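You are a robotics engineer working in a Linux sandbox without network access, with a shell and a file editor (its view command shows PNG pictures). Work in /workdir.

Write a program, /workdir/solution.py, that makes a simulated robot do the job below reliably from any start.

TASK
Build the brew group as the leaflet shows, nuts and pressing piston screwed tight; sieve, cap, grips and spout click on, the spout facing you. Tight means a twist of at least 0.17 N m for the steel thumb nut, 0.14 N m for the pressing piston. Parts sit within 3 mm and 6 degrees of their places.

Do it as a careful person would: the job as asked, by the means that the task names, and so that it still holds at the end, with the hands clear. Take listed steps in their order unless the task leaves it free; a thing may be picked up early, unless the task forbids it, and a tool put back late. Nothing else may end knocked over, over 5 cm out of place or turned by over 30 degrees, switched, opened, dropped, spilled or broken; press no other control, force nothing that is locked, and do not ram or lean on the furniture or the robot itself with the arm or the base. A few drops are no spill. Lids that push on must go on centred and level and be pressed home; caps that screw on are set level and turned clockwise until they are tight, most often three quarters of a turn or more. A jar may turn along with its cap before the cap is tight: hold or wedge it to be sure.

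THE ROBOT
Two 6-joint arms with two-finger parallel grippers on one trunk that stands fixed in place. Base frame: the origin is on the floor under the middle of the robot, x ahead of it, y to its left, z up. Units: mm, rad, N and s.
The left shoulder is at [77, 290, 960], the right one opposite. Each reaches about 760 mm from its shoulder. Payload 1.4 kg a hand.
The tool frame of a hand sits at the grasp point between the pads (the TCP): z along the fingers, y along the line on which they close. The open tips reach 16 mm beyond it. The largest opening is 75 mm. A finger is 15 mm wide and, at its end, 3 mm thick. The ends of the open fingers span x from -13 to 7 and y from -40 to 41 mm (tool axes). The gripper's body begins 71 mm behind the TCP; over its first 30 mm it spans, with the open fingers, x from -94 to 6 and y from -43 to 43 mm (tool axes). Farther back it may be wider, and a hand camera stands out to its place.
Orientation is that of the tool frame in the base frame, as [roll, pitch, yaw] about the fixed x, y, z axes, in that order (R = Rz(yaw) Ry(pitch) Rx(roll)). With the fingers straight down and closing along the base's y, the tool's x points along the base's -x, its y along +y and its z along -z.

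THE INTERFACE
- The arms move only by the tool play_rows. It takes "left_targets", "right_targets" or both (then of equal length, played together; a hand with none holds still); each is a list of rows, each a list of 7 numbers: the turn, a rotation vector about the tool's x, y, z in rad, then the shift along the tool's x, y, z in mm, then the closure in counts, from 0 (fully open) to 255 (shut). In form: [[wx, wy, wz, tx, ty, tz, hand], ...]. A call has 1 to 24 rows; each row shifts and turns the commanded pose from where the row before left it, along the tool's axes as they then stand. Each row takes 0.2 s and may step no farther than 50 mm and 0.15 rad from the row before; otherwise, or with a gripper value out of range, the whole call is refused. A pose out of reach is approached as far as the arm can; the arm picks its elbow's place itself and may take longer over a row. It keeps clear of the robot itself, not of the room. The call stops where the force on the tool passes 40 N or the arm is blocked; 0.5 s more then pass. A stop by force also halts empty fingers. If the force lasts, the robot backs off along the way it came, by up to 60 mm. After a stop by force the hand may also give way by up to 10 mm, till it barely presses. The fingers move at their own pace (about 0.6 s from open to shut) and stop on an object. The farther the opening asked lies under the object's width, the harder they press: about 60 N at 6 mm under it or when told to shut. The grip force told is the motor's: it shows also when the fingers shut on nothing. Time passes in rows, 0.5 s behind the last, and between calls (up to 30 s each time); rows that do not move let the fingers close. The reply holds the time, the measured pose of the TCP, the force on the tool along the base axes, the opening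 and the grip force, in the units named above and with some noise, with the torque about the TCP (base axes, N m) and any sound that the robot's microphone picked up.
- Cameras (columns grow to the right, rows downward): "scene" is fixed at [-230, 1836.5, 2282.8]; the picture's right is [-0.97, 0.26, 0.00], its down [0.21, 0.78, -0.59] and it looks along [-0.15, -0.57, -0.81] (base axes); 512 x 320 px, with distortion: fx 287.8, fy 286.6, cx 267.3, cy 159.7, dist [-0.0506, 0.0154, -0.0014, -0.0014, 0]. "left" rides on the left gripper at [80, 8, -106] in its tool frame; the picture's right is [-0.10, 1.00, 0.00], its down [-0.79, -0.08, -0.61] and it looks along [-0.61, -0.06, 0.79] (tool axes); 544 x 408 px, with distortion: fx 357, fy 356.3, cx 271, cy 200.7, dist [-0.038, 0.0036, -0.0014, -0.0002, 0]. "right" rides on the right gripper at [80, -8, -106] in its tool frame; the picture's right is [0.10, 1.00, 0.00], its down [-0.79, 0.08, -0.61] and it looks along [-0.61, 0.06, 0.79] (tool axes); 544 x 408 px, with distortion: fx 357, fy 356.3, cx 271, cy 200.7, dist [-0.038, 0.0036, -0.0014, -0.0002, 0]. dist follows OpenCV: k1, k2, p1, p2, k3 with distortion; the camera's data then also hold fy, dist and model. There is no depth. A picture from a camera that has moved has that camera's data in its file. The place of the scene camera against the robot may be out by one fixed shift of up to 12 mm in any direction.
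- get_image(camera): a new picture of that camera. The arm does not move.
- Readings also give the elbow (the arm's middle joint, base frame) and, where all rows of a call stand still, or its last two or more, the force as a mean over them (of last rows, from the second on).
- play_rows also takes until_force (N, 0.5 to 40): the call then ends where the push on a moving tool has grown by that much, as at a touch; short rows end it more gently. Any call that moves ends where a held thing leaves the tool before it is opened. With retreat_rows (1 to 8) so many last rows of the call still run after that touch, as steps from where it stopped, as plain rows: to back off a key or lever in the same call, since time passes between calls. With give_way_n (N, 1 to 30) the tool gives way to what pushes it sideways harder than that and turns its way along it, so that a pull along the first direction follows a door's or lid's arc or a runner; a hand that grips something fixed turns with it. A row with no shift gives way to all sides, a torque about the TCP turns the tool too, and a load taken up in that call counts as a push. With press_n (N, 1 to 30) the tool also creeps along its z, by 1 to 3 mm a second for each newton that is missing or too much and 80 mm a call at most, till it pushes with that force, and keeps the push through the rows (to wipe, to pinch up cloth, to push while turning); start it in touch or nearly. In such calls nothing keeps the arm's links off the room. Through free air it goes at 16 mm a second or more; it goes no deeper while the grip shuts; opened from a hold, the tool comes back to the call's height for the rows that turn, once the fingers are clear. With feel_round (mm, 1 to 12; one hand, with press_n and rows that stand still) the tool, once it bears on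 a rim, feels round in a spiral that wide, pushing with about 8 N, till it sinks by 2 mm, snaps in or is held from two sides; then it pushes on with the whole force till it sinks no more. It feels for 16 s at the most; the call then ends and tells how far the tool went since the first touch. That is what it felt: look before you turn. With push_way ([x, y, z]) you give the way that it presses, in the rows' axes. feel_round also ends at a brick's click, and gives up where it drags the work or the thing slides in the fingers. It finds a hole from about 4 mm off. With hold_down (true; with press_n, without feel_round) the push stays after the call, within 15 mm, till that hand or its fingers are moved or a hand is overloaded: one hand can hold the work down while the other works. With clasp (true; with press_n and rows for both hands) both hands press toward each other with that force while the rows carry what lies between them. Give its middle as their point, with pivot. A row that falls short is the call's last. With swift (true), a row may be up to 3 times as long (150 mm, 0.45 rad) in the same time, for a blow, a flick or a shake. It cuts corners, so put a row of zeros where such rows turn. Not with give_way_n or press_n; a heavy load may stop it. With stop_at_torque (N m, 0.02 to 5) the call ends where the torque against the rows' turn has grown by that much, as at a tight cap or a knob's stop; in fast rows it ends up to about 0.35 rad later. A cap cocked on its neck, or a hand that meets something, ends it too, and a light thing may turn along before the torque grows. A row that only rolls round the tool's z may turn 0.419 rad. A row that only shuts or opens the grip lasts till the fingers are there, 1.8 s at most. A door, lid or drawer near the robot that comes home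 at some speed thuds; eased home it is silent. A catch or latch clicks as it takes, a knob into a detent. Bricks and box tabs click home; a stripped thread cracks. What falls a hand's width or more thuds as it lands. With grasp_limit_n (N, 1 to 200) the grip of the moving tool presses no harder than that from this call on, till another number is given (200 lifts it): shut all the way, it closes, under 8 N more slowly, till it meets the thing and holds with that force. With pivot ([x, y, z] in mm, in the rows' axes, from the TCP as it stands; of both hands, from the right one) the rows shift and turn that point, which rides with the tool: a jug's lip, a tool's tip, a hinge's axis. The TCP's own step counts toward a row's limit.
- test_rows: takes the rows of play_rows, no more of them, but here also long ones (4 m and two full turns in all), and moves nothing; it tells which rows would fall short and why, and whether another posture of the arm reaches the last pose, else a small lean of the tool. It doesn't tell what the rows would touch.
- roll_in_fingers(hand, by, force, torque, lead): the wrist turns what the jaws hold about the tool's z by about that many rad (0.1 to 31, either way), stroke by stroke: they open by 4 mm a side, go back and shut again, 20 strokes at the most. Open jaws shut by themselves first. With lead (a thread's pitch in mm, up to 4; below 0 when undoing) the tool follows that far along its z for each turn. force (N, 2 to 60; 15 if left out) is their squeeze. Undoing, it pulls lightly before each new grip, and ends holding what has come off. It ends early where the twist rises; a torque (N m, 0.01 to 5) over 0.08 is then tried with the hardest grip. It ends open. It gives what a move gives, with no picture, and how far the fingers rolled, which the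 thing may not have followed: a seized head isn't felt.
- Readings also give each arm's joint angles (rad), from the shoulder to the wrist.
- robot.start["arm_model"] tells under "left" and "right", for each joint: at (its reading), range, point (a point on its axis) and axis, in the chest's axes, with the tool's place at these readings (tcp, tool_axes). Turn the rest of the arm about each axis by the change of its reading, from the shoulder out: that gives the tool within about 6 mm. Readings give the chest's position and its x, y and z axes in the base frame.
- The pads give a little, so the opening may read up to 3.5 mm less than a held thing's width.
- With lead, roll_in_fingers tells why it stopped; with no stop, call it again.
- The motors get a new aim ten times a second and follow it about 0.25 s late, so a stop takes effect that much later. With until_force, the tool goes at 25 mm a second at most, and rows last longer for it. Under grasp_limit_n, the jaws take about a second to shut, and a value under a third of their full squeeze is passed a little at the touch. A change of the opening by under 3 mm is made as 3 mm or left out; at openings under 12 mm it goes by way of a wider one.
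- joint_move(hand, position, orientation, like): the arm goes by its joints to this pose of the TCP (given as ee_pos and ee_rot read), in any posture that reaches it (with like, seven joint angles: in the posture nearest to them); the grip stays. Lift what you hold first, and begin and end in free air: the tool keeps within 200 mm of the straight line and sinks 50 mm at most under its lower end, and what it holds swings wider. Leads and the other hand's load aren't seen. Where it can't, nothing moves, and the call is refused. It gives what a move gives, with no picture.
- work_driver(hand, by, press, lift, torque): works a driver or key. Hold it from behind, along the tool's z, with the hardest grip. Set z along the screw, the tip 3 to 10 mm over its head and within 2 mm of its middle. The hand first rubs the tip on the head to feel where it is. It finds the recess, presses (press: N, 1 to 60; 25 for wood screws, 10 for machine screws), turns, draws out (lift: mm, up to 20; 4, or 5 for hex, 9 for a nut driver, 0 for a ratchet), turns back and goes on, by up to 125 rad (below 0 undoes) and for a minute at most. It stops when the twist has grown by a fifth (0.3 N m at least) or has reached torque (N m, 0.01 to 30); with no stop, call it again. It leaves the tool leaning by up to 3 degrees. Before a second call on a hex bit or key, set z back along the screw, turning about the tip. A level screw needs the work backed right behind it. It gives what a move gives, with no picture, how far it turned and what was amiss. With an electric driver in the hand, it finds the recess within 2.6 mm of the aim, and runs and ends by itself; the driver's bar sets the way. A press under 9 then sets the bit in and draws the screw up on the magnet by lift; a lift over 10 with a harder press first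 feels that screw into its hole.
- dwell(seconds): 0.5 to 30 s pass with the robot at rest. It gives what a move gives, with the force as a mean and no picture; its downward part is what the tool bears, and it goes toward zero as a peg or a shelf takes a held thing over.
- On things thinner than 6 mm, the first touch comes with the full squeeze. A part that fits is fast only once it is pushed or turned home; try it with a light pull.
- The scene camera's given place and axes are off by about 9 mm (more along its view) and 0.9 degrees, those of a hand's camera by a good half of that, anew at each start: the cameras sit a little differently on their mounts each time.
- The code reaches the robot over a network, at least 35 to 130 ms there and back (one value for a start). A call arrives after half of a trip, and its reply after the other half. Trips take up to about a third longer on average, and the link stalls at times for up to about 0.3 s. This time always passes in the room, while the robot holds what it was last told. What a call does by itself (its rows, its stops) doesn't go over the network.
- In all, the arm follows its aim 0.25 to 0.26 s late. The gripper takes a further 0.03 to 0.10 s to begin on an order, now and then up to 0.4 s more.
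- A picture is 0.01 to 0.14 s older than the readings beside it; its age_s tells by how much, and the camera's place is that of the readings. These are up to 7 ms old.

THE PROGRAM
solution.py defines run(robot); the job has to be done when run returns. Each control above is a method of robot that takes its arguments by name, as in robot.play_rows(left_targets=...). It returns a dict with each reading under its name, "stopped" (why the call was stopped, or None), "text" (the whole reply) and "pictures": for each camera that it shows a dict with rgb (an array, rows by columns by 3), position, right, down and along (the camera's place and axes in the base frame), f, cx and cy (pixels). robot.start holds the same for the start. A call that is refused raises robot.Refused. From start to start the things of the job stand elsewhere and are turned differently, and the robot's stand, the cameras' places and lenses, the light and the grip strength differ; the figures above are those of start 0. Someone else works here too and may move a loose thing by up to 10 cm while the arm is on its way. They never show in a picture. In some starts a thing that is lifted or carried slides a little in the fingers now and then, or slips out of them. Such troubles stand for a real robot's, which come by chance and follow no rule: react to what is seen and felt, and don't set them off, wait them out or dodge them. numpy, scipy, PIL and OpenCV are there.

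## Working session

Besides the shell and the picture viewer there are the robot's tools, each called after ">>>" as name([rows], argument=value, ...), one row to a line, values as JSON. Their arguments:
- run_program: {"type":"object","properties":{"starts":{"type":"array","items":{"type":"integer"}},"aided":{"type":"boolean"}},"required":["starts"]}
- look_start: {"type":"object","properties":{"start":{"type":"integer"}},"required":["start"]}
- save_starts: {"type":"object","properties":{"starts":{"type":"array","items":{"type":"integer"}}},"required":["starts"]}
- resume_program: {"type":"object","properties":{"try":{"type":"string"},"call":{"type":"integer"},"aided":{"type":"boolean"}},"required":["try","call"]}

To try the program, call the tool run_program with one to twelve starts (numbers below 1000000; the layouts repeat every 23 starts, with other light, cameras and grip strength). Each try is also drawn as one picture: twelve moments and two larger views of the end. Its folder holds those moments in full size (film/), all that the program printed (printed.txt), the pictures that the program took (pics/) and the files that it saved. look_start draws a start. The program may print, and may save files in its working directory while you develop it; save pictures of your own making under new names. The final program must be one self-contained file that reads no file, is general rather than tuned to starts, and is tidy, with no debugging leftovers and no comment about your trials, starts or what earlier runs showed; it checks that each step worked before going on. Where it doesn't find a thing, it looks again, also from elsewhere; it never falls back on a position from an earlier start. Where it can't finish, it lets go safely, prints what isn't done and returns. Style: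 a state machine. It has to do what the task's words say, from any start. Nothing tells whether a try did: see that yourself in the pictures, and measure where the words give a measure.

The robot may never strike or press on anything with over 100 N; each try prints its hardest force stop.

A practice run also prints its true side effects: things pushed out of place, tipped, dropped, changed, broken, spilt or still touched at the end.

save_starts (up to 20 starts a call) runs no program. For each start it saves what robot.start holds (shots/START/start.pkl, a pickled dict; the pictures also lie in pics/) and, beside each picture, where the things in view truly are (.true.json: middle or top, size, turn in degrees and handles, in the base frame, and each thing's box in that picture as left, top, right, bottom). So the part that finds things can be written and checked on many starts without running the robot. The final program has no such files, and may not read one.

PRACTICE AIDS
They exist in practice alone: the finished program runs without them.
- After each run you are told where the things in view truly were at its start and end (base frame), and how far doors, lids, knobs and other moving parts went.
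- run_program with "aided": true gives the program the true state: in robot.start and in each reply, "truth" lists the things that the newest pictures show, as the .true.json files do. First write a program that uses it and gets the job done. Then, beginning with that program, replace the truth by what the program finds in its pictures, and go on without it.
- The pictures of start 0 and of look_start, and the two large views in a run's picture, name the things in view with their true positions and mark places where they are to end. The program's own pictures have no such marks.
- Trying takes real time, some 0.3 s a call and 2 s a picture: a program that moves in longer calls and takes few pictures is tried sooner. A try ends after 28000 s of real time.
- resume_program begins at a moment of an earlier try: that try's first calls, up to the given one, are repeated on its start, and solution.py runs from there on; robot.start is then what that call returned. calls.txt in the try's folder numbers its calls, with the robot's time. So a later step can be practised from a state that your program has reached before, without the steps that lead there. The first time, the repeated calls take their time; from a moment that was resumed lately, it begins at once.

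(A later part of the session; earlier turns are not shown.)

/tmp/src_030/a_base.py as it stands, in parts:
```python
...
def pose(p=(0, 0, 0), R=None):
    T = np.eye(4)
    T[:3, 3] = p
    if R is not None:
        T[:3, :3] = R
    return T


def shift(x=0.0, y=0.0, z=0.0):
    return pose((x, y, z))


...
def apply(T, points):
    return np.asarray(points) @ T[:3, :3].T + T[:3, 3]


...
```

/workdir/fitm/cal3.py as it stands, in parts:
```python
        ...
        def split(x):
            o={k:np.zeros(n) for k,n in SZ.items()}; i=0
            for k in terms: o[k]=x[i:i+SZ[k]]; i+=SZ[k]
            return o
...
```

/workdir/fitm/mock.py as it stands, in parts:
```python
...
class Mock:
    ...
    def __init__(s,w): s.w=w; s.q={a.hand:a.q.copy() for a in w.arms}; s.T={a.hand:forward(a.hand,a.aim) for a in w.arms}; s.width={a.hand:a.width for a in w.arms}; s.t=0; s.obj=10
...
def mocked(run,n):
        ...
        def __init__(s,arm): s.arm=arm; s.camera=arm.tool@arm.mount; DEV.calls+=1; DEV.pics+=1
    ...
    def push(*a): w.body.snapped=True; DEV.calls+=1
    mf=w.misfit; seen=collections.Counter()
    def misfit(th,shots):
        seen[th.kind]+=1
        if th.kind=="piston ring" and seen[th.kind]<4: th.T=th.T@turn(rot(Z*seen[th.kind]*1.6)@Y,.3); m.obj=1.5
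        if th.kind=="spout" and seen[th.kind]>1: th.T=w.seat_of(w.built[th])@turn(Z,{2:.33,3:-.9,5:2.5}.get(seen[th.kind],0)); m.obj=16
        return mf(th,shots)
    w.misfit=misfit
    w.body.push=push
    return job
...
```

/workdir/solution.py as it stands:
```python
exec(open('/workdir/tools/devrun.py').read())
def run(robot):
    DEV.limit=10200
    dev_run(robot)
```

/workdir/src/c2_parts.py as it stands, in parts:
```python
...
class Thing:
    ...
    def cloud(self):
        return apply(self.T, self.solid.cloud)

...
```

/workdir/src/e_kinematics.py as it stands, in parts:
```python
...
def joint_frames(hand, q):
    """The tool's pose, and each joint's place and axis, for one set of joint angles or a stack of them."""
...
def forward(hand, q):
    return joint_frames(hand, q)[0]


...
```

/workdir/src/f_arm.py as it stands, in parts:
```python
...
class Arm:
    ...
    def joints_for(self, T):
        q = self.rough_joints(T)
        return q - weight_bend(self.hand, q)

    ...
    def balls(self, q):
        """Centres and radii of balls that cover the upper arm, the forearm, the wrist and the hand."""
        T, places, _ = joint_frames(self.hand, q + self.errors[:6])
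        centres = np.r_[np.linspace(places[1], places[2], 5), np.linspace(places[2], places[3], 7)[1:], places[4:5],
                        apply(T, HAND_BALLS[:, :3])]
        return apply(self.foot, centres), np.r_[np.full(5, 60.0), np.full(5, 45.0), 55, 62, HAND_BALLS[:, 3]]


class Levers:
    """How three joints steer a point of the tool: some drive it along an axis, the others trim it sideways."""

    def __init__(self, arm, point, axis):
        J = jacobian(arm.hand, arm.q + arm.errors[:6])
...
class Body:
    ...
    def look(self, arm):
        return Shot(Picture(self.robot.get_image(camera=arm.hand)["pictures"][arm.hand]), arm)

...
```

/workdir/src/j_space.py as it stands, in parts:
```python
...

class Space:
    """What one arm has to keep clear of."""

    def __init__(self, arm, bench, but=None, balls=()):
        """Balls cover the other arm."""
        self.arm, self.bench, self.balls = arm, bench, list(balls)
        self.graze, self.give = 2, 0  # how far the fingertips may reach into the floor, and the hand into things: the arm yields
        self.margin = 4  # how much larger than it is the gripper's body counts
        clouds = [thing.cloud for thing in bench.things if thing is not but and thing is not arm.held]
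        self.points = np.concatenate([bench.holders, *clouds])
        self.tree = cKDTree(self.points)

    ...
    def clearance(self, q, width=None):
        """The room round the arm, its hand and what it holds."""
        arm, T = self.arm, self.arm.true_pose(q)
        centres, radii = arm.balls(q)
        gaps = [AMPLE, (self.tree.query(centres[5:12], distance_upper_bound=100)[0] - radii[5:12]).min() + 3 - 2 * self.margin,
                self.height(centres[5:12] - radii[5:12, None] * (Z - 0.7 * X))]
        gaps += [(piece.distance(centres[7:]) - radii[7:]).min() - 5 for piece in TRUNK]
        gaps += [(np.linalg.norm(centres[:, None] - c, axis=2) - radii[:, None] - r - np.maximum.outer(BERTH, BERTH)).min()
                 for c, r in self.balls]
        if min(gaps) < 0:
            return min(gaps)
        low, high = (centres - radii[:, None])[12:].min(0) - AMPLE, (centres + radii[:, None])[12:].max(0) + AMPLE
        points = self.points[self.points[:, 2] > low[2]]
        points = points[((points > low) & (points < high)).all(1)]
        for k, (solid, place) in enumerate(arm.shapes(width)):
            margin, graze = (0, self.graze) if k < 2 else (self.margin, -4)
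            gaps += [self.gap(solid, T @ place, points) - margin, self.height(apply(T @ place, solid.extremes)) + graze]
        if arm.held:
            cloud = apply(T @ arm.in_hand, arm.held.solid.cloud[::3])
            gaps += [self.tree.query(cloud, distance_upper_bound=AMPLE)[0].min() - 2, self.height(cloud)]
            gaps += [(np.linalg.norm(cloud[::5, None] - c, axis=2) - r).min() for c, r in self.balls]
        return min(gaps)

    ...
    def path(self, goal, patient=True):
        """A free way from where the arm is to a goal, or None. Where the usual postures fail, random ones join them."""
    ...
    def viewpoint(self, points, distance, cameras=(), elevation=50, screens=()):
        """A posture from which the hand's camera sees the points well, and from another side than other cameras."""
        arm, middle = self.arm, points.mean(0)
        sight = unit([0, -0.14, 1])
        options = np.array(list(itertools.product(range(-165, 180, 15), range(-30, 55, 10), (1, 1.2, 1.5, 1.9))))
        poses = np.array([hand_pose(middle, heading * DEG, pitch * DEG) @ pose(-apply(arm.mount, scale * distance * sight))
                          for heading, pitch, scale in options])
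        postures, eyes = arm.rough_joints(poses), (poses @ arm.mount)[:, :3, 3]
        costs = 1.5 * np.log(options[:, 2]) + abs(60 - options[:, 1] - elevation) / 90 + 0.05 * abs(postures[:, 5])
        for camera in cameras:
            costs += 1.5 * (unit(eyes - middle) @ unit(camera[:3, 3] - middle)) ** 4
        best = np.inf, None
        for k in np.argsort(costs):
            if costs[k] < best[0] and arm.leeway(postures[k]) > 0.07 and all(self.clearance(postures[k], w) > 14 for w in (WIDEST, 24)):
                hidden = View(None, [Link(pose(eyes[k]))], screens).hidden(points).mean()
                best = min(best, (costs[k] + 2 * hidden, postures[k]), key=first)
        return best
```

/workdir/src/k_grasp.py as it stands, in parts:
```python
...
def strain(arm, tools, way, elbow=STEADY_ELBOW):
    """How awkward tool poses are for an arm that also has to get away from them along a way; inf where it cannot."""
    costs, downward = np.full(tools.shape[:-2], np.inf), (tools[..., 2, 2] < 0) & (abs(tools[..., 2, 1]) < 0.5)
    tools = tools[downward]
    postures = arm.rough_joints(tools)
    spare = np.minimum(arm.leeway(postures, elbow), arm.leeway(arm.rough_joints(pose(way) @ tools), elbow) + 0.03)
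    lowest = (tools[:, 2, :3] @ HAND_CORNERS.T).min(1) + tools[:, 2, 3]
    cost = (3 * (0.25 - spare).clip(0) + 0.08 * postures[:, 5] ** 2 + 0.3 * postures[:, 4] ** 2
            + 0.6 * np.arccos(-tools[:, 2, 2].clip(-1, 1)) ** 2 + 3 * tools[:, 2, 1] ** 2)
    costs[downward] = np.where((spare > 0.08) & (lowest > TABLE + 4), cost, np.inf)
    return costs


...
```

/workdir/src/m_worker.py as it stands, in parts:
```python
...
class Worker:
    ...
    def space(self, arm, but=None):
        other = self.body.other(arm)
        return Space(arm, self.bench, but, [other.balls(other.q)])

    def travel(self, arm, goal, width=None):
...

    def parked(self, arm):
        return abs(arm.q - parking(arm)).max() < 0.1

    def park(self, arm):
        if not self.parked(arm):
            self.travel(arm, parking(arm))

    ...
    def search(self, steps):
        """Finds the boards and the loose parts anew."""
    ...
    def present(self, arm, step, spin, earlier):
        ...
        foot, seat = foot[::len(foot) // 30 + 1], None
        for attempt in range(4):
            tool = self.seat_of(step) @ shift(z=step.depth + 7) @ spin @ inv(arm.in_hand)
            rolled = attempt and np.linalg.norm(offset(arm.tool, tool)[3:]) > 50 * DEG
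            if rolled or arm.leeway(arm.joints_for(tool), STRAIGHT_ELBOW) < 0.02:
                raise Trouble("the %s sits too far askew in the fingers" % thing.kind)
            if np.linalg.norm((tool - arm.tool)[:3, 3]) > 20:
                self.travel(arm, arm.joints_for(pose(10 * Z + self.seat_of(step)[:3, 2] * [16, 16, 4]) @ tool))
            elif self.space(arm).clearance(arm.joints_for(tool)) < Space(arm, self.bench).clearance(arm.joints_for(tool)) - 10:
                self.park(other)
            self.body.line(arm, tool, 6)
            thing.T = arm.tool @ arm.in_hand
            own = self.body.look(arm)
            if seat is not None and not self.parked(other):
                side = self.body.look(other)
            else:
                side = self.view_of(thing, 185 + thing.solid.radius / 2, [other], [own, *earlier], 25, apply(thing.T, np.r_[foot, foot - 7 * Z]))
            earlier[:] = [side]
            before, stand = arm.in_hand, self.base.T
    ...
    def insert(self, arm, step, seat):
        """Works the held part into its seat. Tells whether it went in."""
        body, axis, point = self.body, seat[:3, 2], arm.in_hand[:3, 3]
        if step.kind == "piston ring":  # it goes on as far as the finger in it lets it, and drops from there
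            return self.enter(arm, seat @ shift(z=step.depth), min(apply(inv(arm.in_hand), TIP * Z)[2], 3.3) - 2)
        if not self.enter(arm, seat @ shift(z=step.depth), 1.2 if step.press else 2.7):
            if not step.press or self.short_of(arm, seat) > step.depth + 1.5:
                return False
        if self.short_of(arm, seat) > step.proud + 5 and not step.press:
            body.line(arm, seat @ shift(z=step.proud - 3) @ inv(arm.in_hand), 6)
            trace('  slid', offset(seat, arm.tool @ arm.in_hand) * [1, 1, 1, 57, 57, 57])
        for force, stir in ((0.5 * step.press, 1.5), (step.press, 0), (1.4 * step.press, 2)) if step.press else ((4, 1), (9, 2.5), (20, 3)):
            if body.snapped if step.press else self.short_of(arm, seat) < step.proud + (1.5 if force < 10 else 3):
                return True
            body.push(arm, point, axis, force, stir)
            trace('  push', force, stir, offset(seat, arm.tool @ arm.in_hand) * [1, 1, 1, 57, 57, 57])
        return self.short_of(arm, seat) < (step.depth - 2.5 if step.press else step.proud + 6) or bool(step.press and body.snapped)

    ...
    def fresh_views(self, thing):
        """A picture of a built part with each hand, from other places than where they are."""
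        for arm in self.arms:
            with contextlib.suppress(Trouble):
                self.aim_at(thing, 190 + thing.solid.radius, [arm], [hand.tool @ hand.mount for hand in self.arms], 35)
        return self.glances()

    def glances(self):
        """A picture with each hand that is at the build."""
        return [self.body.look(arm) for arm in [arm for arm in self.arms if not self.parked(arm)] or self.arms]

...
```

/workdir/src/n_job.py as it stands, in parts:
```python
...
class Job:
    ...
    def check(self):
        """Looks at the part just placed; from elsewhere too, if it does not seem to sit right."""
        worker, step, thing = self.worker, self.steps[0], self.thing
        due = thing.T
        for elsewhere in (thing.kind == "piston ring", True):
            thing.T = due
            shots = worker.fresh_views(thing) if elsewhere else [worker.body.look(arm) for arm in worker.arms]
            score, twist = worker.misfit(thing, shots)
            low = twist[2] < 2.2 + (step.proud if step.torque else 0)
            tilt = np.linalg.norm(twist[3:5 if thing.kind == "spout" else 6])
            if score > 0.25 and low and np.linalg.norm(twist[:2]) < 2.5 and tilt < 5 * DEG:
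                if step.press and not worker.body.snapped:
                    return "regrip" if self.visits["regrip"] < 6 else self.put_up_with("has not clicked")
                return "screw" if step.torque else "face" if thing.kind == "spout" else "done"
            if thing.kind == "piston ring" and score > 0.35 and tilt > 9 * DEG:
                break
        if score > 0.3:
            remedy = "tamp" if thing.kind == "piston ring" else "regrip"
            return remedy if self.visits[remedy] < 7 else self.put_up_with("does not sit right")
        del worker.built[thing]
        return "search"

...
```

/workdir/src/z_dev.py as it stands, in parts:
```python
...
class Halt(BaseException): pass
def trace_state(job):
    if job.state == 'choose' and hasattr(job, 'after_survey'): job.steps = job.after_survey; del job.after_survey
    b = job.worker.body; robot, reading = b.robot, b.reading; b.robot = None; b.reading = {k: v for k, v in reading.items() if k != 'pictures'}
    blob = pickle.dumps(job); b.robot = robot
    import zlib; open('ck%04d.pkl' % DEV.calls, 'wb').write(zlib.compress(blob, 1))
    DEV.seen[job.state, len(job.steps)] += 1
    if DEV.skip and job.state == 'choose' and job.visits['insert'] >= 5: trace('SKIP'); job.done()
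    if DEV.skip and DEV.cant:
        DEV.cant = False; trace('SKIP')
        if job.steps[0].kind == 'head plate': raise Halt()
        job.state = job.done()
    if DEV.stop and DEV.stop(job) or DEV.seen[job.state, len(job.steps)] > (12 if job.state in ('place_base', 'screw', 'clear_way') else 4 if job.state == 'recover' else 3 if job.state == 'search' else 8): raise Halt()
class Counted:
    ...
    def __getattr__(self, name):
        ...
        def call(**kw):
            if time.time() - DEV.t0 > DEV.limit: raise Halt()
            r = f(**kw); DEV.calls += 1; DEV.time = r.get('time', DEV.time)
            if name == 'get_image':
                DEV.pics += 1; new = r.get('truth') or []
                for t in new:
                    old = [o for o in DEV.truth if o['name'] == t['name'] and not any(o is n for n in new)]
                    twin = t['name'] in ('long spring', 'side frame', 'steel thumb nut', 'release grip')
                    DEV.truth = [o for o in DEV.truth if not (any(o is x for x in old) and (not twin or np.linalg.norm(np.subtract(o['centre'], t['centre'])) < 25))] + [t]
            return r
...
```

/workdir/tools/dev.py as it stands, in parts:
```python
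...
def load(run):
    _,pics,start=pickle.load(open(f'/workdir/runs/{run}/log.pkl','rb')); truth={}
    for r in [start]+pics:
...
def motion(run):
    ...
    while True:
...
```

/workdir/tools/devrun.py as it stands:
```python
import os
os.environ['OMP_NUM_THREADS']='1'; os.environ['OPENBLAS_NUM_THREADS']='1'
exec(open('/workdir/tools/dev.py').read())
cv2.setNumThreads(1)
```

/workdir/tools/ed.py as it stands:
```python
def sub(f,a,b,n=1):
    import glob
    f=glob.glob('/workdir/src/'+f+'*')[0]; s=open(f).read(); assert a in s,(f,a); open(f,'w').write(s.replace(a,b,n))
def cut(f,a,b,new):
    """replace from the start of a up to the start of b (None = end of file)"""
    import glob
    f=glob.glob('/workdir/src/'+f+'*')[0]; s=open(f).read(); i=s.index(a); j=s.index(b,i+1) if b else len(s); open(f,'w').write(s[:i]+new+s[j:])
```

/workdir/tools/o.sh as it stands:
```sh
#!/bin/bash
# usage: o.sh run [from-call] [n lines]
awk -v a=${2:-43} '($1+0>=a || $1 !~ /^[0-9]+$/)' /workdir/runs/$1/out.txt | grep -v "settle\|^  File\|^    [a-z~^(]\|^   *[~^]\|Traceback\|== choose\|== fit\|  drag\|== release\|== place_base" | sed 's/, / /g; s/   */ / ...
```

```bash
cd /workdir && grep -h "other arm" runs/0*/out.txt | cut -c1-260 | head -5; grep -c "other arm" runs/0*/out.txt | grep -v ':0'; ls -t fitm | head -8; grep -n "Trouble" -B6 /tmp/mock.txt | head -24
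```

```text
  94    ! left 209.6 None ['left hand out of reach, approached as far as the arm can: row 15 (row 15: the arm would meet the other arm; short by 15.0 mm and 0.07 rad)']
 112    ! left 261.2 None ['left hand out of reach, approached as far as the arm can: row 7 (row 7: the arm would meet the other arm; short by 14.0 mm and 0.052 rad)']
 222    ! left 462.8 None ['left hand out of reach, approached as far as the arm can: row 6 (row 6: the arm would meet the other arm; short by 11.0 mm and 0.105 rad)']
 225    ! left 465.7 None ['left hand out of reach, approached as far as the arm can: row 1 (row 1: the arm would meet the other arm; short by 4.0 mm and 0.017 rad)']
 221    ! left 519.9 None ['left hand out of reach, approached as far as the arm can: row 3 (row 3: the arm would meet the other arm; short by 9.0 mm and 0.0 rad)']
runs/015_start4/out.txt:1
runs/017_start16/out.txt:1
runs/023_start10/out.txt:2
runs/028_start14/out.txt:1
runs/029_start34/out.txt:4
runs/029_start39/out.txt:1
runs/030_start23/out.txt:5
runs/030_start37/out.txt:2
runs/030_start53/out.txt:10
runs/030_start57/out.txt:1
grips1.py
grips2.py
grips_data.py
mock.py
drop.py
fail.py
plan2.py
scenes.pkl
305- 391 == fetch thumb nut cpu 24 pics 71 t 538
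306- 395   plan seat 0.2 right pick0 put0 w25+20 [0. 0. 0.]
307- 397   take thumb nut right 0.6 [0.0, 0.0, 0.0]
308- 399      settle 0.78 0.41 [1] [0.0, 1.3, 0.0, 1.0, -4.1, 0.0]
309- 400   shut 23.1 24.6 0.78 [0.87, 0.09, 0.41, -0.1, 0.03, -0.01]
310- 401 == present thumb nut cpu 25 pics 73 t 552
311:Trouble: no view of the thumb nut.
--
314- 413 == fetch thumb nut cpu 26 pics 75 t 571
315- 417   plan seat 0.1 right pick0 put0 w25+20 [0. 0. 0.]
316- 418   take thumb nut right 0.6 [0.0, 0.0, 0.0]
317- 420      settle 1.3 0.79 [1] [0.0, 3.5, 0.0, 4.5, -4.6, 0.0]
318- 421   shut 23.1 24.6 1.3 [1.7, -1.0, 0.8, -0.0, 0.4, 0.1]
319- 422 == present thumb nut cpu 26 pics 77 t 583
320:Trouble: no view of the thumb nut.
--
323- 434 == fetch thumb nut cpu 28 pics 79 t 603
324- 438   plan seat 0.1 right pick0 put0 w25+20 [0. 0. 0.]
325- 439   take thumb nut right 0.6 [0.0, 0.0, 0.0]
326- 441      settle 0.98 0.77 [1] [0.0, 2.4, 0.0, -1.2, -5.3, 0.0]
327- 442   shut 23.1 24.6 0.98 [0.09, -0.93, 0.77, 0.09, 0.16, 0.12]
328- 443 == present thumb nut cpu 28 pics 81 t 616
329:Trouble: no view of the thumb nut.
--
```

```bash
cd /workdir && cat > fitm/selfcol.py <<'EOF'
exec(open('/workdir/tools/dev.py').read())
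P,N=[],[]
for f in sorted(glob.glob('runs/0[23]*/motion.pkl')):
    run=f.split('/')[1]
    if run<'023': continue
    msg={int(l.split()[0]):l for l in open(f'runs/{run}/out.txt') if '!' in l and ('other arm' in l or 'out of reach' in l or 'None [' not in l)}
    last={}
    for m in motion(run):
        n,h,q0,a0,aims,q1=m[:6]; o=OTHER[h]
        if o in last:
            pair=lambda q:(q,last[o]) if h=='left' else (last[o],q)
            if n in msg:
                if 'other arm' in msg[n]:
                    r=re.search(r'row (\d+): the arm would meet the other arm; short by ([\d.]+) mm and ([\d.]+)',msg[n])
                    if r:
                        k=int(r[1])-1; P.append((run,n,h,pair(aims[k]),pair(aims[k-1] if k else a0),float(r[2]),m[7][-3:]))
            elif len(aims): N+=[(*pair(a),) for a in aims[::2]]
        last[h]=q1
N=np.array(N); pickle.dump((P,N),open('/tmp/selfcol.pkl','wb')); print(len(P),N.shape)
EOF
python3 fitm/selfcol.py; cat > fitm/selfcol2.py <<'EOF'
exec(open('/workdir/tools/dev.py').read())
P,N=pickle.load(open('/tmp/selfcol.pkl','rb'))
def pts(h,q):
    T,pl,_=joint_frames(h,q)
    tp=lambda p:T[...,:3,:3]@np.array(p,float)+T[...,:3,3]
    return dict(up=(pl[...,1,:],pl[...,2,:]),fore=(pl[...,2,:],pl[...,3,:]),wr=(pl[...,3,:],pl[...,4,:]),palm=(pl[...,4,:],tp((-44,0,-75))),ax=(tp((0,0,-166)),tp((0,0,-75))),fing=(tp((0,0,-75)),tp((0,0,0))),cam=(tp((0,0,-117)),tp((88,0,-117))))
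def D(Q):
    a,b=pts('left',Q[:,0]),pts('right',Q[:,1]); out={}
    for i in a:
        for j in b:
            A,B=np.linspace(*a[i],7,axis=1),np.linspace(*b[j],7,axis=1); d=np.linalg.norm(A[:,:,None]-B[:,None],axis=3).min((1,2)); k=tuple(sorted((i,j))); out[k]=np.minimum(out.get(k,1e9),d)
    return out
d0=np.linalg.norm(forward('left',N[:,0])[:,:3,3]-forward('right',N[:,1])[:,:3,3],axis=1); N=N[d0<450]
dn=D(N); dp=D(np.array([p[3] for p in P])); keys=[k for k in dn if dn[k].min()<190]
print(len(N)); print(' '*30,[('-'.join(k)) for k in keys]); print('neg min',[int(dn[k].min()) for k in keys]); print('neg .2%',[int(np.percentile(dn[k],.2)) for k in keys])
for i,p in enumerate(P): print(p[0][1:3]+p[0][9:],p[1],p[2][0],p[5],p[6][0],[int(dp[k][i]) for k in keys],['-'.join(k) for k in keys if dp[k][i]<dn[k].min()+4])
EOF
python3 fitm/selfcol2.py
```

```text
26 (78251, 2, 6)
28138
                               ['ax-up', 'cam-up', 'fore-wr', 'fore-palm', 'ax-fore', 'fing-fore', 'cam-fore', 'wr-wr', 'palm-wr', 'ax-wr', 'fing-wr', 'cam-wr', 'palm-palm', 'ax-palm', 'fing-palm', 'cam-palm', 'ax-ax', 'ax-fing', 'ax-cam', 'fing-fing', 'cam-fing', 'cam-cam']
neg min [173, 148, 178, 153, 175, 158, 180, 181, 151, 175, 139, 177, 149, 146, 135, 131, 174, 127, 152, 122, 105, 169]
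neg .2% [213, 218, 203, 161, 199, 183, 210, 207, 160, 188, 148, 209, 161, 158, 142, 141, 187, 136, 170, 131, 125, 199]
2310 222 l 11.0 travel [400, 410, 213, 182, 209, 208, 217, 213, 168, 191, 171, 212, 168, 191, 154, 213, 230, 193, 233, 193, 194, 262] []
2310 225 l 4.0 travel [398, 408, 213, 181, 208, 206, 216, 213, 168, 191, 170, 211, 168, 190, 154, 213, 229, 192, 233, 193, 193, 262] []
2814 221 l 9.0 line [362, 368, 206, 162, 188, 183, 202, 206, 149, 171, 141, 197, 150, 171, 139, 194, 194, 154, 208, 167, 156, 243] ['palm-wr', 'ax-wr', 'fing-wr', 'palm-palm', 'fing-palm']
2934 259 r 5.0 enter [314, 344, 229, 206, 244, 243, 250, 228, 177, 209, 197, 227, 171, 160, 154, 158, 191, 149, 192, 145, 164, 217] []
2934 261 r 3.0 line [340, 366, 225, 194, 234, 232, 242, 224, 174, 207, 191, 227, 173, 164, 163, 167, 198, 156, 199, 156, 164, 227] []
2934 262 r 3.0 insert [333, 361, 227, 197, 236, 234, 243, 226, 174, 207, 191, 226, 173, 163, 160, 164, 196, 153, 196, 153, 163, 224] []
2934 263 r 24.0 line [327, 355, 222, 212, 240, 252, 256, 224, 177, 214, 206, 228, 170, 163, 161, 163, 197, 159, 199, 152, 175, 222] []
2939 173 l 23.0 line [310, 346, 242, 216, 254, 253, 262, 223, 170, 204, 193, 222, 150, 177, 137, 182, 201, 153, 208, 143, 173, 235] ['palm-palm', 'fing-palm']
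3023 316 r 8.0 travel [196, 196, 178, 168, 189, 194, 189, 250, 224, 264, 251, 275, 223, 260, 225, 266, 300, 265, 300, 264, 272, 323] ['fore-wr']
3023 324 r 6.0 travel [196, 196, 178, 168, 189, 194, 189, 249, 223, 263, 250, 274, 222, 259, 224, 265, 299, 264, 299, 263, 271, 322] ['fore-wr']
3023 332 r 9.0 travel [196, 196, 178, 168, 189, 194, 189, 250, 223, 264, 251, 274, 223, 259, 225, 265, 300, 265, 300, 264, 272, 323] ['fore-wr']
3023 340 r 8.0 travel [196, 197, 179, 169, 190, 194, 190, 250, 224, 264, 251, 275, 223, 260, 225, 266, 300, 265, 300, 264, 272, 323] ['fore-wr']
3023 348 r 8.0 travel [196, 196, 178, 168, 189, 194, 189, 250, 223, 264, 251, 274, 223, 259, 224, 265, 300, 264, 300, 263, 271, 323] ['fore-wr']
3037 181 l 3.0 line [345, 361, 249, 216, 251, 248, 261, 234, 177, 207, 189, 227, 167, 194, 148, 194, 214, 163, 215, 160, 176, 244] []
3037 184 l 10.0 insert [343, 360, 253, 219, 253, 250, 264, 235, 178, 207, 189, 227, 166, 192, 147, 192, 211, 159, 213, 156, 173, 242] []
3053 187 l 3.0 enter [379, 399, 258, 213, 247, 237, 262, 241, 176, 202, 176, 226, 172, 193, 144, 193, 208, 153, 208, 153, 162, 240] []
3053 194 l 6.0 enter [377, 397, 257, 214, 247, 238, 262, 238, 174, 201, 177, 224, 169, 189, 142, 189, 204, 150, 204, 149, 159, 236] []
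3053 198 l 4.0 enter [378, 398, 258, 214, 247, 237, 262, 240, 176, 202, 177, 226, 172, 193, 144, 193, 208, 153, 208, 153, 162, 240] []
3053 205 l 4.0 enter [379, 400, 258, 214, 247, 238, 262, 241, 177, 203, 178, 227, 173, 194, 146, 194, 209, 155, 209, 155, 163, 241] []
3053 209 l 4.0 enter [378, 400, 258, 214, 247, 238, 262, 241, 177, 203, 178, 227, 173, 194, 146, 195, 210, 156, 209, 155, 164, 242] []
3053 218 l 7.0 enter [346, 385, 252, 211, 245, 238, 258, 237, 176, 202, 180, 224, 163, 185, 134, 192, 205, 150, 208, 146, 164, 239] ['fing-palm']
3053 220 l 3.0 line [370, 409, 239, 193, 229, 220, 244, 235, 168, 195, 166, 221, 167, 192, 142, 199, 216, 163, 216, 163, 167, 250] []
3053 221 l 6.0 insert [365, 405, 244, 199, 234, 225, 249, 237, 171, 198, 170, 223, 168, 192, 141, 199, 215, 161, 215, 161, 167, 248] []
3053 222 l 16.0 insert [364, 404, 242, 198, 233, 225, 247, 232, 166, 194, 168, 218, 162, 187, 136, 191, 209, 153, 209, 153, 160, 242] ['fing-palm']
3053 223 l 21.0 line [353, 392, 239, 202, 239, 234, 250, 227, 166, 196, 176, 218, 159, 186, 138, 187, 206, 154, 207, 152, 165, 238] ['fing-palm']
3057 268 r 25.0 line [319, 347, 227, 213, 236, 251, 252, 225, 178, 212, 204, 220, 168, 157, 157, 156, 189, 152, 192, 144, 170, 215] []
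```

```bash
cd /workdir && cat > fitm/selfcol3.py <<'EOF'
exec(open('/workdir/tools/dev.py').read())
from scipy.optimize import least_squares
P,N=pickle.load(open('/tmp/selfcol.pkl','rb'))
def pre(Q): return [joint_frames(h,Q[:,k])[:2] for k,h in enumerate(HANDS)]
def balls(F,x):
    T,pl=F; tp=lambda p:T[...,:3,:3]@np.array(p,float)+T[...,:3,3]
    c=np.concatenate([np.linspace(tp((x[0],0,x[1])),tp((x[2],0,x[3])),5,axis=1),np.linspace(pl[:,2],pl[:,3]+x[7]/100*(pl[:,4]-pl[:,3]),6,axis=1)],1)
    return c,np.r_[np.linspace(x[4],x[5],5),np.full(6,x[6])]
def gap(F,x):
    (a,ra),(b,rb)=balls(F[0],x),balls(F[1],x); return (np.linalg.norm(a[:,:,None]-b[:,None],axis=3)-ra[:,None]-rb).min((1,2))
x0=np.array([-44,-166,-20,-40,70,70,60,0.])
g=np.concatenate([gap(pre(n),x0) for n in np.array_split(N,20)]); N=N[np.argsort(g)[:6000:3]]
FN,FP,FB=pre(N),pre(np.array([p[3] for p in P])),pre(np.array([p[4] for p in P]))
def res(x): return np.r_[(-gap(FN,x)).clip(0)*.5,(gap(FP,x)+1).clip(0),(-gap(FB,x)-3).clip(0),(x-x0)*.003]
rng=np.random.default_rng(0)
for k in range(7):
    r=least_squares(res,x0+rng.normal(0,25,8)*(k>0),diff_step=1e-2,max_nfev=30); print(round(r.cost),r.x.round(),(gap(FN,r.x)<-2).sum(),gap(FP,r.x).round().astype(int))
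EOF
time python3 fitm/selfcol3.py
```

```text
208 [ -29. -101.  -10.  -39.   95.   74.   86.   53.] 24 [ 8  7 -9 -2  5  3  1 -9 -5 -6 -5 -5 -6  2  1 -1 -4 -1  1  1 -7  1  0 -6 -7 -3]
65 [ -37. -128.  -16.  -76.  101.   88.   74.  -27.] 13 [  3   3 -11  -2   2   1   0  -9  -1  -1  -1  -1  -1   0  -1   0  -3   0   1   1  -5  -2  -2  -8  -9  -3]
63 [ -38. -134.  -19.  -92.  104.   94.   72.    0.] 8 [  1   1 -11  -3   1   0  -2 -10  -1  -1  -1   0  -1   0   0   1  -2   1   2   2  -4  -1  -1  -6  -9  -4]
287 [ -20. -169.  -48. -136.   95.  105.   66. -122.] 32 [  1   1  -5  -1   1   0  -5 -18  -2  -2  -1  -1  -2  -3  -2   6   3   6   7   7  -2   3   3  -3  -9  -5]
306 [ -44. -166.  -46. -139.   70.  107.   64.  -86.] 33 [  0   1  -6  -1   4   2  -6 -17  -1  -2  -1  -1  -1  -3  -2   6   3   6   6   6  -2   3   3  -3  -9  -6]
222 [-28. -97.   9. -11.  96.  66.  84.  63.] 27 [  7   7 -10  -2   6   3   0  -9  -4  -5  -4  -4  -4   3   2  -1  -3  -1   1   1  -7   0   0  -6  -5  -4]
305 [ -44. -166.  -46. -141.   70.  108.   64.  -87.] 33 [  0   0  -6  -1   3   2  -6 -16  -1  -2  -1  -1  -1  -2  -2   6   3   6   7   7  -2   3   3  -3  -9  -6]
real	0m8.298s
user	0m8.061s
sys	0m0.191s
```

```bash
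cd /workdir && cat > /tmp/e4.py <<'EOF'
exec(open('/workdir/tools/ed.py').read())
cut('j_','BERTH =','HAND_CORNERS','')
sub('j_','''        gaps += [(np.linalg.norm(centres[:, None] - c, axis=2) - radii[:, None] - r - np.maximum.outer(BERTH, BERTH)).min()
                 for c, r in self.balls]
''','''        gaps += [between((centres, radii), balls) - 25 for balls in self.balls] + [between(arm.berth(q), berth) for berth in self.berths]
''')
sub('j_','''    def __init__(self, arm, bench, but=None, balls=()):
        """Balls cover the other arm."""
        self.arm, self.bench, self.balls = arm, bench, list(balls)
''','''    def __init__(self, arm, bench, but=None, others=()):
        self.arm, self.bench = arm, bench
        self.balls, self.berths = [other.balls(other.q) for other in others], [other.berth(other.q) for other in others]
''')
sub('j_','''[(np.linalg.norm(cloud[::5, None] - c, axis=2) - r).min() for c, r in self.balls]''','''[between(balls, (cloud[::5], 0)) for balls in self.balls]''')
sub('j_','''class Space:''','''def between(some, others):
    """The gap between two sets of balls, each given by centres and radii."""
    return (np.linalg.norm(some[0][:, None] - others[0], axis=2) - some[1][:, None] - others[1]).min()


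class Space:''')
sub('f_','''HAND_BALLS[:, 3]]
''','''HAND_BALLS[:, 3]]

    def berth(self, q):
        """Centres and radii of the balls round the forearm and the hand that the robot keeps apart by itself."""
        T, places, _ = joint_frames(self.hand, q)
        return np.r_[np.linspace(*places[2:4], 6), apply(T, [(-38, 0, -134), (-19, 0, -92)])], np.r_[np.full(6, 72.0), 104, 94]
''')
sub('m_','''        other = self.body.other(arm)
        return Space(arm, self.bench, but, [other.balls(other.q)])
''','''        return Space(arm, self.bench, but, [self.body.other(arm)])
''')
sub('m_','''        body, axis, point = self.body, seat[:3, 2], arm.in_hand[:3, 3]
        if step.kind == "piston ring":''','''        body, axis, point = self.body, seat[:3, 2], arm.in_hand[:3, 3]
        self.make_room(arm, seat @ shift(z=step.proud - 10) @ inv(arm.in_hand))
        if step.kind == "piston ring":''')
sub('m_','''            elif self.space(arm).clearance(arm.joints_for(tool)) < Space(arm, self.bench).clearance(arm.joints_for(tool)) - 10:
                self.park(other)
''','''            self.make_room(arm, tool)
''')
sub('m_','''    def parked(self, arm):''','''    def make_room(self, arm, tool):
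        """Parks the other arm if it is too near a tool pose."""
        other, q = self.body.other(arm), arm.joints_for(tool)
        if min(between(arm.balls(q), other.balls(other.q)) - 20, between(arm.berth(q), other.berth(other.q))) < 7:
            self.park(other)

    def parked(self, arm):''')
sub('n_','''            shots = worker.fresh_views(thing) if elsewhere else [worker.body.look(arm) for arm in worker.arms]
''','''            shots = worker.fresh_views(thing) if elsewhere else worker.glances()
''')
sub('n_','''for elsewhere in (thing.kind == "piston ring", True):''','''for elsewhere in (thing.kind == "piston ring" or any(map(worker.parked, worker.arms)), True):''')
EOF
python3 /tmp/e4.py; grep -n "Space(" src/*.py | cut -c1-140; sed -i "s/    w.body.push=push/    w.body.push=push; mr=w.make_room\n    def room(arm,tool):\n        n=DEV.calls; mr(arm,tool)\n        if DEV.calls>n: trace('ROOM',job.state,job.steps[0].kind)\n    w.make_room=room; aa=w.aim_at\n    def aim(th,d,arms,cams,el,points=None):\n        a=aa(th,d,arms,cams,el,points); c=(a.tool@a.mount)[:3,3]-th.middle\n        if job.state=='present': trace('VIEW',th.kind,round(np.linalg.norm(c)),round(angle_between(c,cams[0][:3,3]-th.middle)\/DEG))\n        return a\n    w.aim_at=aim/" fitm/mock.py
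for r in 030_start23 029_start42; do (timeout 200 python3 fitm/mock.py $r > /tmp/mock$r.txt 2>&1) & done; wait;  for r in 030_start23 029_start42; do grep "Trouble\|ROOM" /tmp/mock$r.txt | sort | uniq -c; grep VIEW /tmp/mock$r.txt | cut -c10- | tr '\n' ';'; tail -2 /tmp/mock$r.txt; done
```

```text
src/k_grasp.py:152:        self.spaces = {arm: Space(arm, bench, thing) for arm in arms}
src/l_drag.py:38:        spaces.append((pose(moved), {arm: Space(arm, bench) for arm in arms}))
src/l_screw.py:11:        space = Space(arm, bench, thing)
src/l_screw.py:24:        space, run = Space(arm, bench, thing), []
src/m_worker.py:26:        return Space(arm, self.bench, but, [self.body.other(arm)])
src/m_worker.py:32:            crowded = self.space(arm).clearance(goal) < min(Space(arm, self.bench).clearance(goal), 5)
src/m_worker.py:190:            space = self.space(arm) if hand else Space(arm, self.bench)
      1  103 ROOM insert locking pin
 ejector piston 365 99; locking pin 296 80; piston ring 293 71; sieve 370 110; cylinder 314 117; spring 296 97; spring 297 97; side frame 317 112; side frame 393 93; head plate 268 103; thumb nut 362 114; thumb nut 363 105; pressing piston 371 89; plunger 363 88; cap 366 107; spout 366 104; grip 365 114; grip 366 108; 675 == finish  cpu 65 pics 127 t 969
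The brew group is built.
      1   85 ROOM insert locking pin
 ejector piston 367 101; locking pin 303 95; locking pin 371 66; piston ring 371 56; sieve 370 113; cylinder 391 100; spring 296 101; spring 371 90; side frame 307 86; side frame 308 110; head plate 271 126; thumb nut 363 114; thumb nut 363 104; pressing piston 371 98; plunger 362 101; cap 289 72; spout 290 74; grip 367 116; grip 367 113; 696 == finish  cpu 43 pics 129 t 963
The brew group is built.
```

```bash
cd /workdir && cat > /tmp/t2.py <<'EOF'
import sys
__name__='x'
exec(open('/workdir/fitm/mock.py').read())
ob=Arm.berth; d=float(sys.argv[2])
Arm.berth=(lambda s,q:(s.balls(q)[0],s.balls(q)[1]+15)) if d>50 else (lambda s,q:(ob(s,q)[0],ob(s,q)[1]-d))
mocked(sys.argv[1],int(sorted(glob.glob(f'/workdir/runs/{sys.argv[1]}/ck*'))[1][-8:-4])).run()
EOF
for d in 99 5; do (timeout 200 python3 /tmp/t2.py 030_start23 $d > /tmp/mock$d.txt 2>&1) & done; wait;  for r in 99 5; do grep "Trouble\|ROOM" /tmp/mock$r.txt | sort | uniq -c; grep VIEW /tmp/mock$r.txt | cut -c10- | tr '\n' ';'; tail -2 /tmp/mock$r.txt; done
```

```text
      1  103 ROOM insert locking pin
 ejector piston 365 99; locking pin 302 92; piston ring 292 70; sieve 369 110; cylinder 391 97; spring 296 98; spring 297 97; side frame 384 91; side frame 391 93; head plate 267 103; thumb nut 362 114; thumb nut 364 105; pressing piston 371 89; plunger 362 89; cap 365 59; spout 367 105; grip 366 115; grip 367 111; 676 == finish  cpu 68 pics 127 t 965
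The brew group is built.
 ejector piston 365 99; locking pin 296 80; piston ring 294 70; sieve 368 98; cylinder 314 117; spring 297 98; spring 297 98; side frame 384 91; side frame 391 93; head plate 268 103; thumb nut 362 113; thumb nut 363 104; pressing piston 371 89; plunger 360 81; cap 365 107; spout 367 104; grip 366 114; grip 366 111; 683 == finish  cpu 67 pics 127 t 964
The brew group is built.
```

```bash
cd /workdir && cat > /tmp/e5.py <<'EOF'
exec(open('/workdir/tools/ed.py').read())
sub('j_','(1, 1.2, 1.5, 1.9)','(1, 1.2, 1.5, 1.9, 2.3)')
sub('z_',"if time.time() - DEV.t0 > DEV.limit: raise Halt()","if time.time() - DEV.t0 > DEV.limit or os.path.exists('halt'): raise Halt()")
sub('z_',"job.visits['insert'] >= 5","job.visits['insert'] >= 9")
sub('z_',"(12 if job.state in ('place_base', 'screw', 'clear_way') else 4 if job.state == 'recover' else 3 if job.state == 'search' else 8)","(7 if job.state == 'recover' else 3 if job.state == 'search' else 13)")
EOF
python3 /tmp/e5.py; cp tools/stub.py solution.py; cat solution.py; rm -rf /tmp/src_031; cp -r src /tmp/src_031; rm /tmp/grips.pkl; df -h /workdir /tmp | tail -2; free -m | head -2; timeout 200 python3 fitm/mock.py 030_start57 | tail -2
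```

```text
exec(open('/workdir/tools/devrun.py').read())
def run(robot):
    DEV.limit=6600
    dev_run(robot)
/dev/vda        252G   13G   69G  16% /
/dev/vda        252G   13G   69G  16% /
               total        used        free      shared  buff/cache   available
Mem:            3984         377        3452          13         402        3607
 745 == finish  cpu 70 pics 135 t 1074
The brew group is built.
```

```bash
cd /workdir && sed -i 's/6600/11000/' tools/stub.py && cp tools/stub.py solution.py && cat tools/s.py tools/p.sh
```

```text
import sys,re,glob
AB=dict(survey='S',search='SEARCH',clear_way='cw',place_base='b',fetch='f',present='p',insert='i',release='',check='',regrip='RG',screw='s',recover='REC',choose='',done='',finish='FIN')
for f in sorted(glob.glob(f'/workdir/runs/{sys.argv[1]}*/out.txt'),key=lambda f:int(f.split('start')[-1].split('/')[0])):
    out=[]; cur=None; last=''; pe=0; tr=[]
    for l in open(f):
        m=re.match(r'\s*(\d+) == (\w+) (.*?) ?cpu',l)
        if m:
            if pe: out.append(str(pe)); pe=0
            if cur is None: out.append(f' {m[3].split()[-1][:4] if "piston" not in m[3] or "ring" in m[3] else m[3][:4]}@{m[1]}:' if m[3] else ' '); cur=1
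            out.append(AB.get(m[2],m[2].upper())); last=l
            if m[2]=='done': cur=None
        elif ' peck ' in l: pe+=1
        elif 'SKIP' in l: out.append('SKIP'); cur=None
        elif 'Trouble' in l or 'Error' in l or l.startswith('The '): tr.append(l.strip()[:70])
    print(f.split('/')[-2][4:],''.join(out),pe or '','|',' '.join(last.split('cpu')[-1].split()[:3]),tr[:5])
#!/bin/bash
# p.sh run lo hi [extra grep -v]
/workdir/tools/o.sh $1 $2 2000 | awk -v b=$3 '$1+0<=b && $1 ~ /^[0-9]+$/' | grep -v "haul\|== done\|== check\|== present\|== insert\|${4:-XXX}" | sed 's/scores \[.*\( [-0-9.]*\)\] hand/sc\1 hand/; s/shift.*mine/mine/; s/ z \[.*//; s/cpu.*//; s/stopped in row.*\[//' | cut -c1-150
```

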